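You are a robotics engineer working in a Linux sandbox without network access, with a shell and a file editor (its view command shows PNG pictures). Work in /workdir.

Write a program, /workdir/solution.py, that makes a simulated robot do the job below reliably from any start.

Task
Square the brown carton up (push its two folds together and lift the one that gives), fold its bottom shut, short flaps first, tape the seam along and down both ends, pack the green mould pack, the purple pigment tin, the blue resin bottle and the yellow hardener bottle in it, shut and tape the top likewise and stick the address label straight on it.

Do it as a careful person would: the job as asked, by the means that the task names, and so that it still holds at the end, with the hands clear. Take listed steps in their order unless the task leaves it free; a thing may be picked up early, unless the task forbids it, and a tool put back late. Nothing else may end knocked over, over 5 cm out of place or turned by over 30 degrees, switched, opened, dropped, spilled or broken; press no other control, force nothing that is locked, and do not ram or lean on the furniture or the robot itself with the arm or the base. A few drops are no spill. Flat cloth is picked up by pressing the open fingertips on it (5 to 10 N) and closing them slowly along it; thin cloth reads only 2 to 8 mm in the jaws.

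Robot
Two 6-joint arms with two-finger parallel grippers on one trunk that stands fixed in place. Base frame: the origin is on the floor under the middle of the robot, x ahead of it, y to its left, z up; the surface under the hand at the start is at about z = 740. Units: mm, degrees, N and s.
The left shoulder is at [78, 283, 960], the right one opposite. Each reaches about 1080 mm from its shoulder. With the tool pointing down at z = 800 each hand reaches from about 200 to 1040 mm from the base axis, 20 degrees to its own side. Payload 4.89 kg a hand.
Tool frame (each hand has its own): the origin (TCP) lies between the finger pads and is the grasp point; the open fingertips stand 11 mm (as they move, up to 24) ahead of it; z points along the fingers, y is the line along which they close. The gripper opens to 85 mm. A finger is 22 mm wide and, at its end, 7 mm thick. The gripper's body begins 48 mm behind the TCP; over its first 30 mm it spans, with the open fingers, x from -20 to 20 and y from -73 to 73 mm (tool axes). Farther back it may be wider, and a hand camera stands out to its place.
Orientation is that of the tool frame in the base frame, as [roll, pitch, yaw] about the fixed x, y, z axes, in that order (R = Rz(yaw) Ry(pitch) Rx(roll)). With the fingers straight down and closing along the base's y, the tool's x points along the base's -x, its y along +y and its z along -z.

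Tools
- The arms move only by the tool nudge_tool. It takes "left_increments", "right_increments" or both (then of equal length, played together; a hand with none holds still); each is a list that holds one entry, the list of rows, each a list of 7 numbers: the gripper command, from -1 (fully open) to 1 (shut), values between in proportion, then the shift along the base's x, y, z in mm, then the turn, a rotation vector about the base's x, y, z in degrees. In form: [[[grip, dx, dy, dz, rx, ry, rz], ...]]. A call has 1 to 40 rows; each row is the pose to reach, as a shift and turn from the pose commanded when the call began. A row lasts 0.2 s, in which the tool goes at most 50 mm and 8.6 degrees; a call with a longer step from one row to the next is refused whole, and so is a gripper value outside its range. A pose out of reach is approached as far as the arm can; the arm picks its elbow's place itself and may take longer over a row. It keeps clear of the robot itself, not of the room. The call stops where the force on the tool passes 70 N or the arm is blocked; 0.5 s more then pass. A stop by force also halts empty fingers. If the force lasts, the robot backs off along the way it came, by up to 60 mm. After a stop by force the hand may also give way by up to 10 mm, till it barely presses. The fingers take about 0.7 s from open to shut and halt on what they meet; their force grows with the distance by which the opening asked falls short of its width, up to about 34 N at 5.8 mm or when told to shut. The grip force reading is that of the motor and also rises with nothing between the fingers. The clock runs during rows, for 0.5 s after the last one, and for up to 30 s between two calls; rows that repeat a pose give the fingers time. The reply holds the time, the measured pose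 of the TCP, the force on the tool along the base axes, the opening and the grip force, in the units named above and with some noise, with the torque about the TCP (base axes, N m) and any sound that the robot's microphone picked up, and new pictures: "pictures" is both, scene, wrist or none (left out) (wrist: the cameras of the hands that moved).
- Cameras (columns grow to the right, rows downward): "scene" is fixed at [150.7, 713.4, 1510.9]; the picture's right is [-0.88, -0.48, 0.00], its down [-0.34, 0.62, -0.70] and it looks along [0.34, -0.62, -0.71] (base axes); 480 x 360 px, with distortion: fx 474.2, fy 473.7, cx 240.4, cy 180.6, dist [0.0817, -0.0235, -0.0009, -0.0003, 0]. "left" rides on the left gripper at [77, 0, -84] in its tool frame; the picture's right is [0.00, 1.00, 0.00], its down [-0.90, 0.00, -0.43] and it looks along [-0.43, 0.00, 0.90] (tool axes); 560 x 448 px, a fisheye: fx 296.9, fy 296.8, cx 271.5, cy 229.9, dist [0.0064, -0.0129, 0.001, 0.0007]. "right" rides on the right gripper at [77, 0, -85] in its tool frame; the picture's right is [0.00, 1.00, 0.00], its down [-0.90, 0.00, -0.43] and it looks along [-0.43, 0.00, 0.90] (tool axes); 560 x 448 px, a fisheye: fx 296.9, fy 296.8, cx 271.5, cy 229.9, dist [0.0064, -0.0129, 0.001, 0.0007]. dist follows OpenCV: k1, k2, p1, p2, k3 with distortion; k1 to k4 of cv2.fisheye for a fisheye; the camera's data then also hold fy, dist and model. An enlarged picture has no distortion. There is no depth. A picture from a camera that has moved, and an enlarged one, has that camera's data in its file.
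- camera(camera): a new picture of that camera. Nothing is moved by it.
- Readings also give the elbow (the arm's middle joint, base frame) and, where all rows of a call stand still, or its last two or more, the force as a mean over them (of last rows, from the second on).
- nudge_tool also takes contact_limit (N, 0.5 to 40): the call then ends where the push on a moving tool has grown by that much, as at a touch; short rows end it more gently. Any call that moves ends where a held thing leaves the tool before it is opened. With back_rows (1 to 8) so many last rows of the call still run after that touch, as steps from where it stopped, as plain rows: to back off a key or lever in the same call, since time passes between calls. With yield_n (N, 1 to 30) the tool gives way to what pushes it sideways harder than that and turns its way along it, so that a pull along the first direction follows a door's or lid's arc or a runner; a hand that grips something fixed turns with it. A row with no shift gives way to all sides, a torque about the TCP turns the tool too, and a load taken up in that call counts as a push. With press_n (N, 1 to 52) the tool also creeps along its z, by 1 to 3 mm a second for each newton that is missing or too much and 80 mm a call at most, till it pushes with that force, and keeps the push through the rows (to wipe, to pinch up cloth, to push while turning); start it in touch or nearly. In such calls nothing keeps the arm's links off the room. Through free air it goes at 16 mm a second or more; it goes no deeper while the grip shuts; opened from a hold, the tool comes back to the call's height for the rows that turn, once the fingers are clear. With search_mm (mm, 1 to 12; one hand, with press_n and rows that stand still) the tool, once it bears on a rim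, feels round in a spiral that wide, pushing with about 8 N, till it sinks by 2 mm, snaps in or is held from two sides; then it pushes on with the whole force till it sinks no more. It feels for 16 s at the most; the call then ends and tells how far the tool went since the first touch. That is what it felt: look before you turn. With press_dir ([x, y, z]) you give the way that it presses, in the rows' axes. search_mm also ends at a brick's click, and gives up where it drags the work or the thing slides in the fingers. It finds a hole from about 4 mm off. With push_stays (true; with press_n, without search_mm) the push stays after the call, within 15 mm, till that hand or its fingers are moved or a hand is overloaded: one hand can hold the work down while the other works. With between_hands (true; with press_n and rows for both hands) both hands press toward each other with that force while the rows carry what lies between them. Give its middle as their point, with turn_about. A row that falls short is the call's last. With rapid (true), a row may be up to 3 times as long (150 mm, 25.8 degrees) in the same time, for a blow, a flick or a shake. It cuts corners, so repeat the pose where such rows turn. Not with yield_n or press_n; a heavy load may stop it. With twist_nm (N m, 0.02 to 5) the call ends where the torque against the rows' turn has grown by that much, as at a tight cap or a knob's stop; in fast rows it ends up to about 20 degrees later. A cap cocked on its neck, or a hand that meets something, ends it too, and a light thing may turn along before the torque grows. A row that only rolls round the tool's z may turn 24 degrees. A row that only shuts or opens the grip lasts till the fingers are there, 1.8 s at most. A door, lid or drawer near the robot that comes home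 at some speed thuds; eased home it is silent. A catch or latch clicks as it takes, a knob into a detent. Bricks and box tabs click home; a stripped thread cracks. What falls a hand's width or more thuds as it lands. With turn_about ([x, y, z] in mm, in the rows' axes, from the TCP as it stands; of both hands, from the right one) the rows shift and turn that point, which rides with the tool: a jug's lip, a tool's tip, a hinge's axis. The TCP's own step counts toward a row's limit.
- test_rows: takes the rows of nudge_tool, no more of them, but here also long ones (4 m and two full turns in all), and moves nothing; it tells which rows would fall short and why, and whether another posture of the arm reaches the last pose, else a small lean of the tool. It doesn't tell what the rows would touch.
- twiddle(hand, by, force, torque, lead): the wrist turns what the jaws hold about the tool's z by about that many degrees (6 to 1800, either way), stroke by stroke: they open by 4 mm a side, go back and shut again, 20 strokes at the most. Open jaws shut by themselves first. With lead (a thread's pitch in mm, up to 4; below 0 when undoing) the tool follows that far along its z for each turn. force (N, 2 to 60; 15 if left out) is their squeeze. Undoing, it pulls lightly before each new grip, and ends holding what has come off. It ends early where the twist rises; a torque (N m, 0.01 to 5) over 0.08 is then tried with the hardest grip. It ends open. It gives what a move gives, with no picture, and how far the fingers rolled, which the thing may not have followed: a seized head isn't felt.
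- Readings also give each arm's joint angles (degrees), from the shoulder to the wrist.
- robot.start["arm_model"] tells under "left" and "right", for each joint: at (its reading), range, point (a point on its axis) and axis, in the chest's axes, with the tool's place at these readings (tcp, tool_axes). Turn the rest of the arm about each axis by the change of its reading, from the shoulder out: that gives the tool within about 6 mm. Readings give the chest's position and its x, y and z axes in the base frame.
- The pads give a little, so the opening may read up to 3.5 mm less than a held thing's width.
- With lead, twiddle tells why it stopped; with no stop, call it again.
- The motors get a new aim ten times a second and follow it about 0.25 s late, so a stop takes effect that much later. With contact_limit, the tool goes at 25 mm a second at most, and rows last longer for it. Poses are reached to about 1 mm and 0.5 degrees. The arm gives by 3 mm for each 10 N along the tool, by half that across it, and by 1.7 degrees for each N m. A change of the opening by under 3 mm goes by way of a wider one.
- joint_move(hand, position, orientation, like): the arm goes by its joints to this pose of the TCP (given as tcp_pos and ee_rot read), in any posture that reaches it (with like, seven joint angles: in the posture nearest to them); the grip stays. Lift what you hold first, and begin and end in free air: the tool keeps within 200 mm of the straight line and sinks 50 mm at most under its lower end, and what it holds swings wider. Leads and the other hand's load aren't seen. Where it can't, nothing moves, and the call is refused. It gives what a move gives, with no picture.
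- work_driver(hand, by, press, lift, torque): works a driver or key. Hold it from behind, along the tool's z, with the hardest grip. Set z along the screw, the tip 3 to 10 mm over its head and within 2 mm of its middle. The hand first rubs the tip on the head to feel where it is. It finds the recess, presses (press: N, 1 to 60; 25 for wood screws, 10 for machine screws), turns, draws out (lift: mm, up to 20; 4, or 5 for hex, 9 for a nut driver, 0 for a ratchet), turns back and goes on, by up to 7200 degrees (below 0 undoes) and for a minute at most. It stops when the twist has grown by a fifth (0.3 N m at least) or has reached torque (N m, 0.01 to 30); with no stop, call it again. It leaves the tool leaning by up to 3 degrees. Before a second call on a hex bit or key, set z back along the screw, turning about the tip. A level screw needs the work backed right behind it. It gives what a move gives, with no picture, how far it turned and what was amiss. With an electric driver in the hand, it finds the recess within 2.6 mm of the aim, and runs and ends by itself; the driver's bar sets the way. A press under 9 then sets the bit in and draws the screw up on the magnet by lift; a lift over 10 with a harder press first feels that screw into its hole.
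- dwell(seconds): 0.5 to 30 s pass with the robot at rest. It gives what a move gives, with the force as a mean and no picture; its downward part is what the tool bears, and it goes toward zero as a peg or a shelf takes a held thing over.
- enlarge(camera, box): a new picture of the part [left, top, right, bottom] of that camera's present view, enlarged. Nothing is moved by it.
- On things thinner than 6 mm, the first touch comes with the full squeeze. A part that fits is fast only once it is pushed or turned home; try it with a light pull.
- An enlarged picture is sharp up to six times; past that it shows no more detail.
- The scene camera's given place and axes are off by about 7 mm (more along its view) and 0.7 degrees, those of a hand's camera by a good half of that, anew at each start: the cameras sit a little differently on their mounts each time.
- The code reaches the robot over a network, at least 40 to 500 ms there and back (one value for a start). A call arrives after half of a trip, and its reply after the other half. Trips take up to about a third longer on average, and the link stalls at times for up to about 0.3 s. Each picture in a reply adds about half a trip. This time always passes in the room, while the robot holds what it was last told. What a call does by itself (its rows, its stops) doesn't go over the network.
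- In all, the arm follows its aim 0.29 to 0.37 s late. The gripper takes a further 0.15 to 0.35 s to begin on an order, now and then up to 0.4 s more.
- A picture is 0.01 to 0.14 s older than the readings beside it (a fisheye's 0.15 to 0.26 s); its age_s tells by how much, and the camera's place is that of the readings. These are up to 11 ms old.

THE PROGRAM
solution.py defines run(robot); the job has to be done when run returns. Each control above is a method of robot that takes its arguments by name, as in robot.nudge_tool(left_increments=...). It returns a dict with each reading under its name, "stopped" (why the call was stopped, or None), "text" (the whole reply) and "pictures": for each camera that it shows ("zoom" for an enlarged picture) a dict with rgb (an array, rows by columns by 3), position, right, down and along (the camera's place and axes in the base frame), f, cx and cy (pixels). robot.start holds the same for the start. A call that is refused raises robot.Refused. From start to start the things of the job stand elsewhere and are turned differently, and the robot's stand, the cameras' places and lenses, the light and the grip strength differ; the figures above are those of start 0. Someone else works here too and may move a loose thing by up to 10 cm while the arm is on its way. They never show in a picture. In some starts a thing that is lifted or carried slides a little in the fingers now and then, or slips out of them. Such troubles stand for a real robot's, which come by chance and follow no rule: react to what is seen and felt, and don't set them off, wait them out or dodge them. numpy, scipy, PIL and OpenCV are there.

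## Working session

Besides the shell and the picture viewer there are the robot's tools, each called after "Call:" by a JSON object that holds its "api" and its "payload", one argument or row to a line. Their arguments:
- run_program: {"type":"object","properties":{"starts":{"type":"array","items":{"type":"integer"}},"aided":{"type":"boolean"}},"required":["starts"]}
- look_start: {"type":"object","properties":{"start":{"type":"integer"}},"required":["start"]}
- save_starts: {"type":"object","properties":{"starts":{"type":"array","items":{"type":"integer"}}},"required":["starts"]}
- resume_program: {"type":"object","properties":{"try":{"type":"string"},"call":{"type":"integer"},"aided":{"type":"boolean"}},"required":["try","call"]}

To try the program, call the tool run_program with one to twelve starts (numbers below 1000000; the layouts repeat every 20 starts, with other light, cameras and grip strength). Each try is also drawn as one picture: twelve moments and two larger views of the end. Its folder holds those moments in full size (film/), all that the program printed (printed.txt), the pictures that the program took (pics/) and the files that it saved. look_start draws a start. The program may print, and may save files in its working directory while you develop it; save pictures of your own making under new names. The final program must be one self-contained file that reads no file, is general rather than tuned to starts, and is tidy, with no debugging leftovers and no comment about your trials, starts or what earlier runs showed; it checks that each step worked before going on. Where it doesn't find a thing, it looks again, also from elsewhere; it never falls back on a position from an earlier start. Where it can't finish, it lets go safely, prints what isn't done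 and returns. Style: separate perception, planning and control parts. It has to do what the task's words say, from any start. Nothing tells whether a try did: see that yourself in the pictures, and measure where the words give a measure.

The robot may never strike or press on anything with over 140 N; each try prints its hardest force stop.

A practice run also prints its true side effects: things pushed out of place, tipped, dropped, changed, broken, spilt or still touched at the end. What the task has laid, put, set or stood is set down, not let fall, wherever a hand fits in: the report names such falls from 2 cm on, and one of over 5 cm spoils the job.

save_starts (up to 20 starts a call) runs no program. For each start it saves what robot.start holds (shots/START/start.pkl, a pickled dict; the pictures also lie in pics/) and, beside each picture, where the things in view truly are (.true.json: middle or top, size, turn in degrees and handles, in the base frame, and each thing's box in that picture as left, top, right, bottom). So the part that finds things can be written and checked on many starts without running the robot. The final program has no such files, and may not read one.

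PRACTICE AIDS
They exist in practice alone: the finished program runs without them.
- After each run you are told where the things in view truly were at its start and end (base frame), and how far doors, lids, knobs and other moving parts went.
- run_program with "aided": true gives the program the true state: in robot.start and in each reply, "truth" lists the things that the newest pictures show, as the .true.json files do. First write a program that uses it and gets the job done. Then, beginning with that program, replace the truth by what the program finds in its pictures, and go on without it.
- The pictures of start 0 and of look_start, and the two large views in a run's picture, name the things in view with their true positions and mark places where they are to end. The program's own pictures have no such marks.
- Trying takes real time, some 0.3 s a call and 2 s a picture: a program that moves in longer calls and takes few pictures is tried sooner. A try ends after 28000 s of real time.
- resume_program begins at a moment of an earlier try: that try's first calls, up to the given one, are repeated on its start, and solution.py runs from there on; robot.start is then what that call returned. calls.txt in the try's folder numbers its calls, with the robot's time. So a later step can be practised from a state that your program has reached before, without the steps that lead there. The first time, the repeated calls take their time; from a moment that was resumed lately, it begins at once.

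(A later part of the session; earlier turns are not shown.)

```bash
cd /workdir && cat base.py
```

```text
"""Makes up, packs, tapes and labels a carton with two arms.

The parts, in order: geometry and shapes, perception, planning, control.
Lengths are in mm, angles in degrees and forces in N.
"""
import contextlib
import functools
import itertools
import re

import cv2
import numpy as np
from scipy import ndimage
from scipy.optimize import least_squares
from scipy.spatial import ConvexHull

# ================================================================ geometry

HANDS = ("left", "right")
SIDE = {"left": 1, "right": -1}
OTHER = {"left": "right", "right": "left"}
X, Y, Z = np.eye(3)
TABLE = 740.0


class Failed(Exception):
    """A step cannot be finished."""


def require(condition, complaint):
    if not condition:
        raise Failed(complaint)


def vec(*values):
    return np.array(values, float)


def dot(a, b):
    return (a * b).sum(-1)


def norm(v):
    return np.sqrt(dot(v, v))


def unit(v):
    return v / (norm(v)[..., None] + 1e-12)


def sin(degrees):
    return np.sin(np.radians(degrees))


def cos(degrees):
    return np.cos(np.radians(degrees))


def wrap(degrees, period=360):
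    return (degrees + period / 2) % period - period / 2


def heading(v):
    return np.degrees(np.arctan2(v[..., 1], v[..., 0]))


def level(angle):
    return np.stack([cos(angle), sin(angle), np.zeros_like(angle)], -1)


def turn(vector):
    return cv2.Rodrigues(np.radians(vector))[0]


def rotvec(matrix):
    return np.degrees(cv2.Rodrigues(matrix)[0][:, 0])


def rx(degrees):
    return turn(X * degrees)


def ry(degrees):
    return turn(Y * degrees)


def rz(degrees):
    return turn(Z * degrees)


DOWN = ry(180)


def leaning(tilt):
    """Fingers down and leaning toward -x, with the camera toward +x."""
    return ry(tilt) @ rz(180) @ DOWN


class Frame:
    """A rigid pose. `@` chains frames or maps points out of the frame; `+` and `-` shift it."""

    def __init__(self, p=(0, 0, 0), R=np.eye(3)):
        self.p, self.R = np.array(p, float), R

    def __matmul__(self, other):
        if isinstance(other, Frame):
            return Frame(self.p + self.R @ other.p, self.R @ other.R)
        return self.p + np.asarray(other, float) @ self.R.T

    def __add__(self, shift):
        return Frame(self.p + shift, self.R)

    def __sub__(self, shift):
        return Frame(self.p - shift, self.R)

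    def inverse(self):
        return Frame(-self.R.T @ self.p, self.R.T)

    def turned(self, yaw):
        return Frame(self.p, self.R @ rz(yaw))

    def toward(self, other, part):
        return Frame(self.p + (other.p - self.p) * part, turn(rotvec(other.R @ self.R.T) * part) @ self.R)

    def apart(self, other):
        return norm(other.p - self.p), norm(rotvec(other.R @ self.R.T))

    @property
    def yaw(self):
        return heading(self.R[:, 0])


def on_table(x, y, yaw=0.0, z=TABLE):
    return Frame((x, y, z), rz(yaw))


def moved(pose, move):
    """A pose shifted and turned (x, y, yaw) on the table."""
    return Frame(pose.p + (*move[:2], 0), rz(move[2]) @ pose.R)


def ring(radius, x=0, y=0, count=12):
    return vec(x, y, 0) + radius * level(np.arange(count) * 360 / count)


def patch(xs, ys, z=0.0):
    return np.array([(x, y, z) for x in xs for y in ys], float)


def best_of(options, score, enough=np.inf, patience=np.inf):
    """The option with the highest score, with that score.

    The search ends at one that scores enough; after `patience` options half of that is enough."""
    top, choice = -np.inf, None
    for count, option in enumerate(options):
        value = score(option)
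        if value > top:
            top, choice = value, option
        if top >= enough / (1 + min(count / patience, 1)):
            break
    return choice, top


class Block:
    """A box about a frame's origin, with its upright edges rounded by `blunt`."""

    def __init__(self, frame, size, blunt=0):
        self.frame, self.half, self.blunt = frame, np.array(size, float) / 2, blunt

    def distance(self, points):
        over = np.abs((points - self.frame.p) @ self.frame.R) - self.half
        flat = over[..., :2] + self.blunt
        over = np.stack([norm(np.maximum(flat, 0)) + np.minimum(flat.max(-1), 0) - self.blunt, over[..., 2]], -1)
        return norm(np.maximum(over, 0)) + np.minimum(over.max(-1), 0)

    def top(self):
        return self.corners()[:, 2].max()

    def corners(self):
        return self.frame @ (self.half * list(itertools.product((-1, 1), repeat=3)))

    def balls(self, radius=12):
        """Balls (x, y, z, radius) along the edges."""
        radius = min(radius, self.half.min())
        axes = [np.linspace(radius - h, h - radius, int((h - radius) / 14) + 2) for h in self.half]
        grid = np.stack(np.meshgrid(*axes), -1).reshape(-1, 3)
        grid = np.unique(grid[(np.abs(grid) > self.half - radius - 0.1).sum(1) >= 2], axis=0)
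        return np.column_stack([self.frame @ grid, np.full(len(grid), radius)])


def carried(frame, balls):
    return np.column_stack([frame @ balls[:, :3], balls[:, 3]])


# ================================================================ the robot's shape

UPPER_ARM, FOREARM, ARM_OFFSET, WRIST_LINK, WRIST_TO_TCP, LONGEST_SPAN = 425.0, 392.0, 134.0, 100.0, 242.1, 812.5
JOINT_LOW, JOINT_HIGH = vec(-165, -50, 12, -60, 8, -172), vec(80, 107, 158, 267, 168, 172)
COLUMN = {hand: vec(60, 420 * SIDE[hand], 960) for hand in HANDS}
TRUNK = Block(Frame((20, 0, 600)), (320, 1100, 410))
LINK_BALLS = (3, 4, 9, 4, 11, 3, 4, 5)
EYE = Frame((77, 0, -85), ry(-25.5) @ rz(90))


def tool_pose(reply, hand):
    roll, pitch, yaw = reply[hand + "_ee_rot"]
    return Frame(reply[hand + "_tcp_pos"], rz(yaw) @ ry(pitch) @ rx(roll))


def joints_for(hand, p, R):
    """Joint angles of the elbow-up posture for tool poses (any number at once)."""
    side, z = SIDE[hand], R[..., 2]
    wrist = p - WRIST_TO_TCP * z - COLUMN[hand]
    swing = heading(wrist) + side * np.degrees(np.arcsin(np.clip(ARM_OFFSET / norm(wrist[..., :2]), -1, 1)))
    ahead, normal = level(swing), level(swing + 90)
    link = unit(np.cross(z, normal))
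    end = wrist - WRIST_LINK * link
    u, v = dot(end, ahead), end[..., 2]
    bend = np.degrees(np.arccos(np.clip((u * u + v * v - UPPER_ARM ** 2 - FOREARM ** 2) / (2 * UPPER_ARM * FOREARM), -1, 1)))
    lean = np.degrees(np.arctan2(u, v) - np.arctan2(FOREARM * sin(bend), UPPER_ARM + FOREARM * cos(bend)))
    pitch = wrap(lean + bend - 14 - np.degrees(np.arctan2(dot(link, ahead), link[..., 2]))) + 104
    yaw = 90 + side * np.degrees(np.arctan2(dot(z, normal), dot(z, np.cross(normal, link))))
    roll = side * np.degrees(np.arctan2(dot(np.cross(link, R[..., 0]), z), -dot(link, R[..., 0])))
    return np.stack([-side * swing, lean, bend, pitch, yaw, roll], -1)


def arm_at(hand, q):
    """Tool position, tool axes and the arm's links (start, end, radius) for joint angles."""
    side = SIDE[hand]
    ahead, normal = level(-side * q[..., 0]), level(90 - side * q[..., 0])

    def along(angle):
        return ahead * sin(angle)[..., None] + Z * cos(angle)[..., None]

    base, inward = COLUMN[hand] + 0 * ahead, -side * normal
    elbow = base + UPPER_ARM * along(q[..., 1])
    end = elbow + FOREARM * along(q[..., 1] + q[..., 2])
    link = along(q[..., 1] + q[..., 2] - q[..., 3] + 90)
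    wrist = end + ARM_OFFSET * inward + WRIST_LINK * link
    z = np.cross(normal, link) * sin(q[..., 4:5]) + inward * cos(q[..., 4:5])
    x = -link * cos(q[..., 5:6]) + side * np.cross(z, link) * sin(q[..., 5:6])
    links = [(base - 160 * Z, base + 10 * Z, 62), (base, base + 148 * inward, 62),
             (base + 138 * inward, elbow + 138 * inward, 52), (elbow + 148 * inward, elbow + 7 * inward, 60),
             (elbow + 7 * inward, end + 7 * inward, 42), (end - 8 * inward, end + 70 * inward, 42),
             (wrist - 125 * link, wrist - 50 * link, 46), (wrist - 25 * z, wrist + 100 * z, 43)]
    return wrist + WRIST_TO_TCP * z, np.stack([x, np.cross(z, x), z], -1), links


def tip_reach(opening):
    """How far the fingertips stand ahead of the TCP."""
    return np.sqrt(57.15 ** 2 - (opening / 2 - 4.9) ** 2) - 33


def gripper_balls(opening):
    """The gripper's body, camera and fingers as balls in the tool frame."""
    tip, half = tip_reach(opening), opening / 2
    balls = [(0, 0, -80, 32), (0, 0, -110, 38), (87, 0, -98, 21), (58, 0, -112, 14), (-47, 0, -110, 19)]
    for s in (1, -1):
        balls += [(x, s * (half + 4), tip - z, 6) for x in (-5, 5) for z in (6, 17, 28)]
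        balls += [(0, s * (half + 9), tip - 42, 15), (0, s * (half * 0.7 + 24), tip - 60, 19), (0, s * (44 + half * 0.22), -62, 19)]
    return np.array(balls, float)


def fingertip(point, R, opening, edge=0):
    """Tool pose that puts the fingertips (edge 1 or -1: their edge toward or away from the camera) at a point."""
    return Frame(point - R @ vec(11 * edge, 0, tip_reach(opening)), R)


def ball_gap(a, b):
    """Least gap between two sets of balls, moment by moment."""
    squares = dot(a[..., :3], a[..., :3])[:, :, None] + dot(b[..., :3], b[..., :3])[:, None] - 2 * a[..., :3] @ b[..., :3].swapaxes(1, 2)
    return (np.sqrt(np.maximum(squares, 0)) - a[:, :, None, 3] - b[:, None, :, 3]).min((1, 2))


class Sweep:
    """One arm in a series of tool poses, as balls. Its measures have a value for each pose."""

    def __init__(self, hand, poses, opening, load=None):
        p, R = np.array([pose.p for pose in poses]), np.array([pose.R for pose in poses])
        self.q = joints_for(hand, p, R)
        arm = [np.concatenate([a + (b - a) * t, np.full((len(p), 1), r)], -1)
               for (a, b, r), count in zip(arm_at(hand, self.q)[2], LINK_BALLS) for t in np.linspace(0, 1, count)]
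        tool = gripper_balls(opening) if load is None else np.vstack([gripper_balls(opening), load])
        tool = np.concatenate([p[:, None] + np.einsum("nij,kj->nki", R, tool[:, :3]),
                               np.broadcast_to(tool[:, 3:], (len(p), len(tool), 1))], -1)
        self.balls = np.concatenate([np.stack(arm, 1), tool], 1)

    def links(self, first, last=None):
        return self.balls[:, sum(LINK_BALLS[:first]):last and sum(LINK_BALLS[:last])]

    def ease(self):
        """Margins to the joint limits, the arm's own links, the trunk and the table, on the scale of a gap in mm."""
        body, span = self.links(3)[:, :sum(LINK_BALLS[3:]) + 5], (UPPER_ARM + FOREARM) * cos(self.q[:, 2] / 2)
        return np.min([5 * np.minimum(self.q - JOINT_LOW, JOINT_HIGH - self.q).min(1), (LONGEST_SPAN - span) / 3,
                       2 * (ball_gap(self.links(0, 3), self.links(6)) - 24), ball_gap(self.links(4, 5), self.links(8)) / 2 - 1,
                       self.gaps([TRUNK]), (body[..., 2] - body[..., 3]).min(1) - TABLE], 0)

    @property
    def jumps(self):
        return np.abs(np.diff(self.q, axis=0)).max(initial=0) > 100

    def gaps(self, obstacles, far=60.0):
        """Least gaps to obstacles, up to `far`."""
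        balls = self.links(3)
        gaps, bottoms = np.full(balls.shape[:2], far), balls[..., 2] - balls[..., 3]
        for obstacle in obstacles:
            low = bottoms < obstacle.top + far
            gaps[low] = np.minimum(gaps[low], obstacle.distance(balls[low, :3]) - balls[low, 3])
        return gaps.min(1)


def arm_gap(a, b):
    """Least gap between two arms, less the distance that the robot keeps from an upper arm."""
    return min(ball_gap(a.links(4), b.links(4)).min(), ball_gap(a.links(2, 4), b.links(2)).min() - 48, ball_gap(a.links(4), b.links(2, 4)).min() - 48)


def balls_to(balls, obstacles, far=100.0):
    """Least gap between balls and obstacles, up to `far`."""
    balls = balls.reshape(-1, 4)
    bottoms = balls[:, 2] - balls[:, 3]
    for obstacle in sorted(obstacles, key=lambda obstacle: obstacle.top):
        low = balls[bottoms < obstacle.top + far]
        far = min(far, (obstacle.distance(low[:, :3]) - low[:, 3]).min(initial=far))
    return far


# ================================================================ the things' shapes


class Item:
    """One of the goods. Its frame lies under its foot, with z along it.

    It is held `depth` below its top with the fingers tilted, and may lean on its way to its place on the carton's floor."""

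    def __init__(self, name, colour, width, height, depth, tilt, place, lean=0, square=False, cap=0):
        self.name, self.colour, self.width, self.height, self.square, self.cap = name, colour, width, height, square, cap
        self.depth, self.tilt, self.place, self.lean = depth, tilt, place, lean

    def __str__(self):
        return self.name

    def middle(self, foot):
        return foot @ (Z * self.height / 2)

    def block(self, foot):
        return Block(Frame(self.middle(foot), foot.R), (self.width, self.width, self.height), 0 if self.square else self.width / 2)

    def balls(self, foot):
        if self.square:
            return self.block(foot).balls()
        ends = min(self.width, self.height) / 2
        return carried(foot, np.array([(0, 0, z, self.width / 2) for z in np.linspace(ends, self.height - ends, 3)]))

    def lying(self, x, y, yaw, base=TABLE):
        """Its frame as it lies on its side with its middle over a point."""
        return Frame((x, y, base + self.width / 2), rz(yaw) @ rx(-90)) @ Frame(-Z * self.height / 2)


def stands(foot):
    return foot.R[2, 2] > 0.9


# The tall goods stand where the short flaps pass them as they are creased.
GOODS = (Item("green mould pack", "green", 55, 42, 21, 17, (0, -37), square=True),
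         Item("purple pigment tin", "purple", 41, 32, 19, 8, (-60, 12), lean=21),
         Item("blue resin bottle", "blue", 38, 80, 40, 12, (-11, 45), cap=12),
         Item("yellow hardener bottle", "yellow", 31, 70, 35, 5, (14, 11), cap=12))

BOARD, FLAP = 3.5, 65.0
HALF, HINGE = (95.0, 65.0), (47.0, 51.0)  # of the short and the long walls: distance from the middle, height of the hinges
SHORT, LONG = 0, 1
END, TOP, FLOOR = HALF[SHORT] + BOARD, 53.0, -46.0
OPEN, FOLDED, SHUT, SPLAYED = (0, 0, 0, 0), (86, 42, 86, 42), (90, 90, 90, 90), (0, -58, 0, -58)


class Carton:
    """The erected carton: x along its seam, z toward the end that is being worked on.

    Walls and flaps count round from +x; a flap's angle counts inward from upright."""

    def __init__(self, frame, upper=OPEN, lower=OPEN, skew=0.0):
        self.frame, self.upper, self.lower, self.skew = frame, vec(*upper), vec(*lower), skew

    def changed(self, **changes):
        return Carton(**{**vars(self), **changes})

    def with_flaps(self, kind, angle):
        return self.changed(upper=np.where(np.arange(4) % 2 == kind, angle, self.upper))

    def reversed(self):
        """The same carton, described from its other end."""
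        return Carton(self.frame @ Frame(R=rx(180)), self.lower[[0, 3, 2, 1]], self.upper[[0, 3, 2, 1]], -self.skew)

    def forward(self):
        """The same carton, described with x away from the robot."""
        if self.frame.R[0, 0] >= 0:
            return self
        return Carton(self.frame.turned(180), np.roll(self.upper, 2), np.roll(self.lower, 2), self.skew)

    def wall(self, k):
        """Frame in the middle of a wall's inner face, with x outward."""
        across = HALF[LONG] * vec(sin(self.skew), cos(self.skew), 0)
        middle = (HALF[SHORT] * X, across)[k % 2] * (1 if k < 2 else -1)
        return self.frame @ Frame(middle, rz(90 * k - self.skew * (k % 2 == SHORT)))

    def flap(self, k, end=1):
        hinge = self.wall(k) @ Frame((BOARD / 2, 0, end * HINGE[k % 2]), ry(-end * (self.upper if end > 0 else self.lower)[k]))
        return Block(hinge @ Frame(Z * end * FLAP / 2), (BOARD, 2 * HALF[1 - k % 2] - 4, FLAP))

    def walls(self):
        return [Block(self.wall(k) @ Frame(X * BOARD / 2), (BOARD, 2 * HALF[1 - k % 2] + BOARD, 2 * HINGE[k % 2])) for k in range(4)]

    def panels(self):
        return self.walls() + [self.flap(k, end) for end in (1, -1) for k in range(4)]

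    def hull(self, panels=None):
        corners = self.frame.inverse() @ np.vstack([panel.corners() for panel in panels or self.panels()])
        return Block(self.frame @ Frame((corners.min(0) + corners.max(0)) / 2), np.ptp(corners, axis=0))

    def blocks(self):
        """The carton as an obstacle: its upper flaps and its body, which is hollow while it stands wide open."""
        panels = self.panels()
        return panels[:8] if self.gapes else [self.hull(panels[:4] + panels[8:]), *panels[4:8]]

    @property
    def lies(self):
        return abs(self.frame.R[2, 1]) > 0.7

    @property
    def gapes(self):
        return self.upper[LONG] < -20

    def set_down(self):
        """The same carton at the height at which it rests on the table."""
        return self.changed(frame=self.frame + Z * (TABLE - self.hull().corners()[:, 2].min()))


# The flat carton's frame lies under its middle, with x toward its top and y toward the fold that stays down.
STAYING_FOLD, RISING_FOLD = 157.0, -163.0


def flat_block(flat):
    return Block(flat @ Frame((0, (STAYING_FOLD + RISING_FOLD) / 2, 6)), (232, STAYING_FOLD - RISING_FOLD, 12))


# The gun's frame lies in its middle, with x toward its head and z along the roll's axle.
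GUN_HEIGHT, GUN_WEIGHT, HUB_RADIUS, HUB_FACE = 29.0, vec(0, 0, -4.0), 35.6, 25.0
USUAL_GRIP = Frame((-54.5, -17.5, -5.5), leaning(-35.5))
HANDLE, ROLL, ROLLER, ROLLER_RADIUS = vec(-48, -18, 0), vec(36.5, 8, 0), vec(141.5, -51, 0), 12.0
GUN_BALLS = np.vstack([[(*ROLL + 30 * level(angle), 27) for angle in range(0, 360, 40)], [(x, -18, 0, 16) for x in range(-140, -20, 22)],
                       [(141, -51, z, 13) for z in (-16, 0, 16)], [(100, -35, z, 22) for z in (-8, 8)]])


def gun_blocks(gun):
    return [Block(gun @ Frame(ROLL), (109, 109, 50), 54.5), Block(gun @ Frame(ROLL), (36, 36, 60), 18),
            Block(gun @ Frame((-90, -18, 0)), (126, 22, 36)), Block(gun @ Frame((105, -30, 0), rz(-30)), (104, 56, 58), 14)]


# The label's frame lies on the table under its middle, with x toward the feeder; the leaflet's at its foot, with x to the back.
LABEL_HEIGHT, LABEL_PART, PINCH = 75.0, 100 / 3, 13.0
HELD_LABEL_BALLS = np.array([(x, 0, z, 12) for x in (-16, 16) for z in (35, 60, 85, 105)], float)


def feeder_blocks(label):
    return [Block(label @ Frame((80, 0, 37)), (140, 72, 74)), Block(label @ Frame((100, 0, 68)), (100, 72, 136))]


def label_block(label):
    return Block(label @ Frame(Z * LABEL_HEIGHT), (100, 54, 6))


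def pinched_label(tool):
    """The frame of a label that stands straight out of shut fingers, face up."""
    ahead, up = tool.R[:, 2], tool.R[:, 1] * np.sign(tool.R[2, 1])
    return Frame(tool.p + (tip_reach(0) - PINCH + 50) * ahead, np.column_stack([ahead, np.cross(up, ahead), up]))


def leaflet_blocks(leaflet):
    """The leaning board, and the wall behind it."""
    return [Block(leaflet @ Frame((104, 0, 132), ry(36)), (14, 424, 330)), Block(leaflet @ Frame((305, 0, 500)), (200, 3000, 1000))]


class Bench:
    """What is known of the table and of the things on it."""

    def __init__(self, fixed, table, flat, gun, label, goods):
        self.fixed, self.table, self.flat, self.gun, self.label, self.goods = fixed, table, flat, gun, label, goods
        self.carton, self.taken, self.packed = None, set(), set()

    def pose(self, thing):
        """Where a thing is: one of the goods, or "carton", "gun" or "label"."""
        return {**self.goods, "carton": self.carton.frame if self.carton else self.flat, "gun": self.gun, "label": self.label}[thing]

    def put(self, thing, pose):
        if thing in GOODS:
            self.goods[thing] = pose
        elif thing == "carton" and self.carton:
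            self.put_carton(self.carton.changed(frame=pose))
        else:
            setattr(self, "flat" if thing == "carton" else thing, pose)

    def put_carton(self, carton):
        """Notes the carton's new state. The goods in it go along."""
        self.goods.update({item: carton.frame @ self.carton.frame.inverse() @ foot for item, foot in self.goods.items() if self.inside(item)})
        self.carton = carton

    def floors(self, point):
        """The heights on which a thing may rest at a point: the table's, or else those of the open carton's floor and of the goods on it."""
        if self.carton and self.carton.gapes and (np.abs(self.carton.frame.inverse() @ point)[:2] < HALF).all():
            return [self.carton.frame.p[2] + FLOOR + rise for rise in (-1, 19, 39)]
        return [TABLE]

    def inside(self, item):
        return self.floors(item.middle(self.goods[item]))[0] > TABLE

    def movable(self, *leaving):
        """The goods that could be moved aside, but for some."""
        return [item for item in GOODS if item not in (*leaving, *self.taken) and not self.inside(item)]

    def obstacles(self, *without):
        things = {item: [item.block(foot)] for item, foot in self.goods.items() if not ("carton" in without and self.inside(item))}
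        things.update(gun=gun_blocks(self.gun), label=[label_block(self.label)],
                      carton=self.carton.blocks() if self.carton else [flat_block(self.flat)])
        return self.fixed + [block for name, blocks in things.items() if name not in {*without, *self.taken} for block in blocks]

    def supports(self, points):
        """Whether points lie over the part of the table that is known to be there."""
        return (points[..., :2] @ self.table[:, :2].T + self.table[:, 2]).max() <= 0
```

Call:
{"api": "run_program", "payload": {
  "starts": [101,102,103,104,108,109],
  "aided": true
}}

```text
start 101: the program ran to its end; ended at 3 s after 1 calls; force stops 0; side effects: none; picture: runs/057_start101/film.png
truly, at the start (base frame, mm): brown carton middle [447.0, 82.0, 742.0], turned -90.0 degrees; green mould pack middle [417.0, -212.0, 761.0], turned 111.0 degrees; brown carton inside top [402.0, 82.0, 808.0], turned -90.0 degrees; purple pigment tin middle [272.0, -282.0, 756.0], turned -17.0 degrees; blue resin bottle middle [497.0, -220.0, 780.0], turned 26.0 degrees; yellow hardener bottle middle [616.0, -125.0, 775.0], turned 17.0 degrees; address label middle [649.0, -199.0, 815.0], turned -106.0 degrees; red tape gun middle [538.0, 261.0, 769.0], turned -1.0 degrees; carton leaflet middle [811.0, 110.0, 873.0], turned -88.0 degrees; red cottage roof middle [582.0, -338.0, 771.0], turned -90.0 degrees; garden leaflet middle [776.0, -538.0, 873.0], turned -90.0 degrees; upper cottage storey middle [485.0, -308.0, 767.0], turned -110.0 degrees; brown carton left top flap middle [527.0, 112.0, 748.0], turned to 0.0 degrees (shut 90.0, open 0.0); garden base middle [482.0, -538.0, 753.0], turned -90.0 degrees; brown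 carton front top flap middle [531.0, 82.0, 742.0], turned to 0.0 degrees (shut 90.0, open 0.0); lower cottage storey middle [407.0, -353.0, 763.0], turned -75.0 degrees
truly, at the end (base frame, mm): brown carton middle [447.0, 82.0, 742.0], turned -90.0 degrees; green mould pack middle [417.0, -212.0, 761.0], turned 111.0 degrees; brown carton inside top [402.0, 82.0, 808.0], turned -90.0 degrees; purple pigment tin middle [272.0, -282.0, 756.0], turned -17.0 degrees; blue resin bottle middle [497.0, -220.0, 780.0], turned 26.0 degrees; yellow hardener bottle middle [616.0, -125.0, 775.0], turned 17.0 degrees; address label middle [649.0, -199.0, 815.0], turned -106.0 degrees; red tape gun middle [538.0, 261.0, 769.0], turned -1.0 degrees; carton leaflet middle [811.0, 110.0, 873.0], turned -88.0 degrees; red cottage roof middle [582.0, -338.0, 771.0], turned -90.0 degrees; garden leaflet middle [776.0, -538.0, 873.0], turned -90.0 degrees; upper cottage storey middle [485.0, -308.0, 767.0], turned -110.0 degrees; brown carton left top flap middle [527.0, 112.0, 748.0], turned to 0.0 degrees (shut 90.0, open 0.0); garden base middle [482.0, -538.0, 753.0], turned -90.0 degrees; lower cottage storey middle [407.0, -353.0, 763.0], turned -75.0 degrees; brown carton front top flap middle [531.0, 82.0, 742.0], turned to 0.0 degrees (shut 90.0, open 0.0)
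truly, parts that move: brown carton left top flap turns from 90 (shut) to 0 (open) degrees: 0 at the start, 0 to 0 on the way, 0 at the end; brown carton front top flap turns from 90 (shut) to 0 (open) degrees: 0 at the start, 0 to 0 on the way, 0 at the end
30.0 30.7 0.0

start 102: the program ran to its end; ended at 3 s after 1 calls; force stops 0; side effects: none; picture: runs/057_start102/film.png
truly, at the start (base frame, mm): green mould pack middle [449.0, -122.0, 761.0], turned 175.0 degrees; brown carton inside top [527.0, 113.0, 808.0], turned -175.0 degrees; purple pigment tin middle [349.0, -123.0, 756.0], turned -8.0 degrees; blue resin bottle middle [663.0, -154.0, 780.0], turned 180.0 degrees; yellow hardener bottle middle [655.0, 114.0, 775.0], turned 112.0 degrees; address label middle [687.0, -88.0, 815.0], turned -90.0 degrees; red tape gun middle [541.0, 375.0, 769.0], turned 0.0 degrees; upper cottage storey middle [535.0, -208.0, 767.0], turned -110.0 degrees; carton leaflet middle [886.0, 207.0, 873.0], turned -90.0 degrees; brown carton left bottom flap middle [555.0, 151.0, 748.0], turned to 0.0 degrees (shut 90.0, open 0.0); lower cottage storey middle [457.0, -253.0, 763.0], turned -75.0 degrees; brown carton front bottom flap middle [524.0, 152.0, 742.0], turned to 0.0 degrees (shut 90.0, open 0.0); red cottage roof middle [632.0, -238.0, 771.0], turned -90.0 degrees; red turret top middle [382.0, -193.0, 754.0], turned -90.0 degrees; brown carton left top flap middle [567.0, -9.0, 748.0], turned to 0.0 degrees (shut 90.0, open 0.0); brown carton left wall middle [561.0, 71.0, 748.0], turned to 2.0 degrees (shut 90.0, open 0.0)
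truly, at the end (base frame, mm): green mould pack middle [449.0, -122.0, 761.0], turned 175.0 degrees; brown carton inside top [527.0, 113.0, 808.0], turned -175.0 degrees; purple pigment tin middle [349.0, -123.0, 756.0], turned -8.0 degrees; blue resin bottle middle [663.0, -154.0, 780.0], turned 180.0 degrees; yellow hardener bottle middle [655.0, 114.0, 775.0], turned 112.0 degrees; address label middle [687.0, -88.0, 815.0], turned -90.0 degrees; red tape gun middle [541.0, 375.0, 769.0], turned 0.0 degrees; upper cottage storey middle [535.0, -208.0, 767.0], turned -110.0 degrees; carton leaflet middle [886.0, 207.0, 873.0], turned -90.0 degrees; brown carton left bottom flap middle [555.0, 151.0, 748.0], turned to 0.0 degrees (shut 90.0, open 0.0); lower cottage storey middle [457.0, -253.0, 763.0], turned -75.0 degrees; brown carton front bottom flap middle [524.0, 152.0, 742.0], turned to 0.0 degrees (shut 90.0, open 0.0); red cottage roof middle [632.0, -238.0, 771.0], turned -90.0 degrees; red turret top middle [382.0, -193.0, 754.0], turned -90.0 degrees; brown carton left top flap middle [567.0, -9.0, 748.0], turned to 0.0 degrees (shut 90.0, open 0.0); brown carton left wall middle [561.0, 71.0, 748.0], turned to 2.0 degrees (shut 90.0, open 0.0)
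truly, parts that move: brown carton left bottom flap turns from 90 (shut) to 0 (open) degrees: 0 at the start, 0 to 0 on the way, 0 at the end; brown carton front bottom flap turns from 90 (shut) to 0 (open) degrees: 0 at the start, 0 to 0 on the way, 0 at the end; brown carton left top flap turns from 90 (shut) to 0 (open) degrees: 0 at the start, 0 to 0 on the way, 0 at the end; brown carton left wall turns from 90 (shut) to 0 (open) degrees: 2 at the start, 2 to 2 on the way, 2 at the end
32.6 33.2 0.1

start 103: the program ran to its end; ended at 3 s after 1 calls; force stops 0; side effects: none; picture: runs/057_start103/film.png
truly, at the start (base frame, mm): brown carton middle [484.0, 70.0, 742.0], turned -93.0 degrees; green mould pack middle [357.0, -225.0, 761.0], turned -91.0 degrees; brown carton inside top [440.0, 72.0, 808.0], turned -93.0 degrees; purple pigment tin middle [335.0, -40.0, 756.0], turned 156.0 degrees; blue resin bottle middle [656.0, -37.0, 780.0], turned -128.0 degrees; yellow hardener bottle middle [556.0, -219.0, 775.0], turned -7.0 degrees; address label middle [655.0, -194.0, 815.0], turned -86.0 degrees; red tape gun middle [503.0, 263.0, 769.0], turned 3.0 degrees; label feeder middle [734.0, -189.0, 808.0], turned -86.0 degrees; red cottage roof middle [632.0, -338.0, 771.0], turned -90.0 degrees; upper cottage storey middle [535.0, -308.0, 767.0], turned -110.0 degrees; brown carton left top flap middle [566.0, 96.0, 748.0], turned to 0.0 degrees (shut 90.0, open 0.0); brown carton left wall middle [486.0, 100.0, 748.0], turned to 2.0 degrees (shut 90.0, open 0.0); lower cottage storey middle [457.0, -353.0, 763.0], turned -75.0 degrees; brown carton front top flap middle [568.0, 65.0, 742.0], turned to 0.0 degrees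 (shut 90.0, open 0.0); brown carton right top flap middle [555.0, -94.0, 744.0], turned to -0.0 degrees (shut 90.0, open 0.0)
truly, at the end (base frame, mm): brown carton middle [484.0, 70.0, 742.0], turned -93.0 degrees; green mould pack middle [357.0, -225.0, 761.0], turned -91.0 degrees; brown carton inside top [440.0, 72.0, 808.0], turned -93.0 degrees; purple pigment tin middle [335.0, -40.0, 756.0], turned 156.0 degrees; blue resin bottle middle [656.0, -37.0, 780.0], turned -128.0 degrees; yellow hardener bottle middle [556.0, -219.0, 775.0], turned -7.0 degrees; address label middle [655.0, -194.0, 815.0], turned -86.0 degrees; red tape gun middle [503.0, 263.0, 769.0], turned 3.0 degrees; label feeder middle [734.0, -189.0, 808.0], turned -86.0 degrees; red cottage roof middle [632.0, -338.0, 771.0], turned -90.0 degrees; upper cottage storey middle [535.0, -308.0, 767.0], turned -110.0 degrees; brown carton left top flap middle [566.0, 96.0, 748.0], turned to 0.0 degrees (shut 90.0, open 0.0); brown carton left wall middle [486.0, 100.0, 748.0], turned to 2.0 degrees (shut 90.0, open 0.0); lower cottage storey middle [457.0, -353.0, 763.0], turned -75.0 degrees; brown carton front top flap middle [568.0, 65.0, 742.0], turned to 0.0 degrees (shut 90.0, open 0.0); brown carton right top flap middle [555.0, -94.0, 744.0], turned to -0.0 degrees (shut 90.0, open 0.0)
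truly, parts that move: brown carton left top flap turns from 90 (shut) to 0 (open) degrees: 0 at the start, 0 to 0 on the way, 0 at the end; brown carton left wall turns from 90 (shut) to 0 (open) degrees: 2 at the start, 2 to 2 on the way, 2 at the end; brown carton front top flap turns from 90 (shut) to 0 (open) degrees: 0 at the start, 0 to 0 on the way, 0 at the end; brown carton right top flap turns from 90 (shut) to 0 (open) degrees: -0 at the start, -0 to -0 on the way, -0 at the end
23.1 16.0 0.0

start 104: the program ran to its end; ended at 3 s after 1 calls; force stops 0; side effects: none; picture: runs/057_start104/film.png
truly, at the start (base frame, mm): green mould pack middle [390.0, -250.0, 761.0], turned -125.0 degrees; brown carton inside top [398.0, 32.0, 808.0], turned -106.0 degrees; purple pigment tin middle [282.0, -272.0, 756.0], turned 17.0 degrees; blue resin bottle middle [349.0, -330.0, 780.0], turned 19.0 degrees; yellow hardener bottle middle [552.0, -232.0, 775.0], turned -113.0 degrees; address label middle [615.0, -259.0, 815.0], turned -101.0 degrees; carton leaflet middle [726.0, 38.0, 873.0], turned -93.0 degrees; upper cottage storey middle [435.0, -358.0, 767.0], turned -110.0 degrees; red cottage roof middle [532.0, -388.0, 771.0], turned -90.0 degrees; brown carton left top flap middle [526.0, 28.0, 748.0], turned to 0.0 degrees (shut 90.0, open 0.0); brown carton front top flap middle [522.0, -2.0, 742.0], turned to 0.0 degrees (shut 90.0, open 0.0); brown carton left wall middle [449.0, 49.0, 748.0], turned to 2.0 degrees (shut 90.0, open 0.0); lower cottage storey middle [357.0, -403.0, 763.0], turned -75.0 degrees; label feeder middle [694.0, -274.0, 808.0], turned -101.0 degrees; red tape gun middle [445.0, 231.0,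 769.0], turned -4.0 degrees; brown carton left bottom flap middle [372.0, 71.0, 748.0], turned to 0.0 degrees (shut 90.0, open 0.0)
truly, at the end (base frame, mm): green mould pack middle [390.0, -250.0, 761.0], turned -125.0 degrees; brown carton inside top [398.0, 32.0, 808.0], turned -106.0 degrees; purple pigment tin middle [282.0, -272.0, 756.0], turned 17.0 degrees; blue resin bottle middle [349.0, -330.0, 780.0], turned 19.0 degrees; yellow hardener bottle middle [552.0, -232.0, 775.0], turned -113.0 degrees; address label middle [615.0, -259.0, 815.0], turned -101.0 degrees; carton leaflet middle [726.0, 38.0, 873.0], turned -93.0 degrees; upper cottage storey middle [435.0, -358.0, 767.0], turned -110.0 degrees; red cottage roof middle [532.0, -388.0, 771.0], turned -90.0 degrees; brown carton left top flap middle [526.0, 28.0, 748.0], turned to 0.0 degrees (shut 90.0, open 0.0); brown carton front top flap middle [522.0, -2.0, 742.0], turned to 0.0 degrees (shut 90.0, open 0.0); brown carton left wall middle [449.0, 49.0, 748.0], turned to 2.0 degrees (shut 90.0, open 0.0); lower cottage storey middle [357.0, -403.0, 763.0], turned -75.0 degrees; label feeder middle [694.0, -274.0, 808.0], turned -101.0 degrees; red tape gun middle [445.0, 231.0, 769.0], turned -4.0 degrees; brown carton left bottom flap middle [372.0, 71.0, 748.0], turned to 0.0 degrees (shut 90.0, open 0.0)
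truly, parts that move: brown carton left top flap turns from 90 (shut) to 0 (open) degrees: 0 at the start, 0 to 0 on the way, 0 at the end; brown carton front top flap turns from 90 (shut) to 0 (open) degrees: 0 at the start, 0 to 0 on the way, 0 at the end; brown carton left wall turns from 90 (shut) to 0 (open) degrees: 2 at the start, 2 to 2 on the way, 2 at the end; brown carton left bottom flap turns from 90 (shut) to 0 (open) degrees: 0 at the start, 0 to 0 on the way, 0 at the end
19.6 18.5 0.0

start 108: the program ran to its end; ended at 3 s after 1 calls; force stops 0; side effects: none; picture: runs/057_start108/film.png
truly, at the start (base frame, mm): brown carton middle [442.0, 194.0, 742.0], turned -93.0 degrees; green mould pack middle [293.0, -125.0, 761.0], turned -169.0 degrees; brown carton inside top [397.0, 196.0, 808.0], turned -93.0 degrees; purple pigment tin middle [514.0, -128.0, 756.0], turned 120.0 degrees; blue resin bottle middle [622.0, 98.0, 780.0], turned -92.0 degrees; yellow hardener bottle middle [593.0, 40.0, 775.0], turned -61.0 degrees; address label middle [602.0, -93.0, 815.0], turned -90.0 degrees; upper cottage storey middle [485.0, -208.0, 767.0], turned -110.0 degrees; red cottage roof middle [582.0, -238.0, 771.0], turned -90.0 degrees; label feeder middle [682.0, -93.0, 808.0], turned -90.0 degrees; red tape gun middle [459.0, 393.0, 769.0], turned 3.0 degrees; lower cottage storey middle [407.0, -253.0, 763.0], turned -75.0 degrees; red turret top middle [332.0, -193.0, 754.0], turned -90.0 degrees; carton leaflet middle [811.0, 231.0, 873.0], turned -92.0 degrees; door lever middle [972.0, 661.0, 1021.0], turned to -0.0 degrees (shut 0.0, open 40.0); brown carton back top flap middle [519.0, 60.0, 750.0], turned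 to 0.0 degrees (shut 90.0, open 0.0)
truly, at the end (base frame, mm): brown carton middle [442.0, 194.0, 742.0], turned -93.0 degrees; green mould pack middle [293.0, -125.0, 761.0], turned -169.0 degrees; brown carton inside top [397.0, 196.0, 808.0], turned -93.0 degrees; purple pigment tin middle [514.0, -128.0, 756.0], turned 120.0 degrees; blue resin bottle middle [622.0, 98.0, 780.0], turned -92.0 degrees; yellow hardener bottle middle [593.0, 40.0, 775.0], turned -61.0 degrees; address label middle [602.0, -93.0, 815.0], turned -90.0 degrees; upper cottage storey middle [485.0, -208.0, 767.0], turned -110.0 degrees; red cottage roof middle [582.0, -238.0, 771.0], turned -90.0 degrees; label feeder middle [682.0, -93.0, 808.0], turned -90.0 degrees; red tape gun middle [459.0, 393.0, 769.0], turned 3.0 degrees; lower cottage storey middle [407.0, -253.0, 763.0], turned -75.0 degrees; red turret top middle [332.0, -193.0, 754.0], turned -90.0 degrees; carton leaflet middle [811.0, 231.0, 873.0], turned -92.0 degrees; door lever middle [972.0, 661.0, 1021.0], turned to -0.0 degrees (shut 0.0, open 40.0); brown carton back top flap middle [519.0, 60.0, 750.0], turned to 0.0 degrees (shut 90.0, open 0.0)
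truly, parts that move: door lever turns from 0 (shut) to 40 (open) degrees: -0 at the start, -0 to -0 on the way, -0 at the end; brown carton back top flap turns from 90 (shut) to 0 (open) degrees: 0 at the start, 0 to 0 on the way, 0 at the end
29.6 32.5 0.1

start 109: the program ran to its end; ended at 3 s after 1 calls; force stops 0; side effects: none; picture: runs/057_start109/film.png
truly, at the start (base frame, mm): brown carton middle [401.0, 133.0, 742.0], turned -125.0 degrees; green mould pack middle [342.0, -155.0, 761.0], turned 23.0 degrees; brown carton inside top [364.0, 159.0, 808.0], turned -125.0 degrees; purple pigment tin middle [227.0, -192.0, 756.0], turned -87.0 degrees; blue resin bottle middle [565.0, 61.0, 780.0], turned 60.0 degrees; yellow hardener bottle middle [471.0, -91.0, 775.0], turned -114.0 degrees; address label middle [561.0, -178.0, 815.0], turned -77.0 degrees; carton leaflet middle [744.0, 185.0, 873.0], turned -81.0 degrees; label feeder middle [639.0, -160.0, 808.0], turned -77.0 degrees; upper cottage storey middle [435.0, -258.0, 767.0], turned -110.0 degrees; red cottage roof middle [532.0, -288.0, 771.0], turned -90.0 degrees; red tape gun middle [411.0, 333.0, 769.0], turned 0.0 degrees; lower cottage storey middle [357.0, -303.0, 763.0], turned -75.0 degrees; brown carton left top flap middle [483.0, 112.0, 748.0], turned to 0.0 degrees (shut 90.0, open 0.0); brown carton left wall middle [418.0, 158.0, 748.0], turned to 2.0 degrees (shut 90.0, open 0.0); brown carton front top flap middle [470.0, 86.0, 742.0], turned to 0.0 degrees (shut 90.0, open 0.0)
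truly, at the end (base frame, mm): brown carton middle [401.0, 133.0, 742.0], turned -125.0 degrees; green mould pack middle [342.0, -155.0, 761.0], turned 23.0 degrees; brown carton inside top [364.0, 159.0, 808.0], turned -125.0 degrees; purple pigment tin middle [227.0, -192.0, 756.0], turned -87.0 degrees; blue resin bottle middle [565.0, 61.0, 780.0], turned 60.0 degrees; yellow hardener bottle middle [471.0, -91.0, 775.0], turned -114.0 degrees; address label middle [561.0, -178.0, 815.0], turned -77.0 degrees; carton leaflet middle [744.0, 185.0, 873.0], turned -81.0 degrees; label feeder middle [639.0, -160.0, 808.0], turned -77.0 degrees; upper cottage storey middle [435.0, -258.0, 767.0], turned -110.0 degrees; red cottage roof middle [532.0, -288.0, 771.0], turned -90.0 degrees; red tape gun middle [411.0, 333.0, 769.0], turned 0.0 degrees; lower cottage storey middle [357.0, -303.0, 763.0], turned -75.0 degrees; brown carton left top flap middle [483.0, 112.0, 748.0], turned to 0.0 degrees (shut 90.0, open 0.0); brown carton left wall middle [418.0, 158.0, 748.0], turned to 2.0 degrees (shut 90.0, open 0.0); brown carton front top flap middle [470.0, 86.0, 742.0], turned to 0.0 degrees (shut 90.0, open 0.0)
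truly, parts that move: brown carton left top flap turns from 90 (shut) to 0 (open) degrees: 0 at the start, 0 to 0 on the way, 0 at the end; brown carton left wall turns from 90 (shut) to 0 (open) degrees: 2 at the start, 2 to 2 on the way, 2 at the end; brown carton front top flap turns from 90 (shut) to 0 (open) degrees: 0 at the start, 0 to 0 on the way, 0 at the end
19.5 19.2 0.0
```

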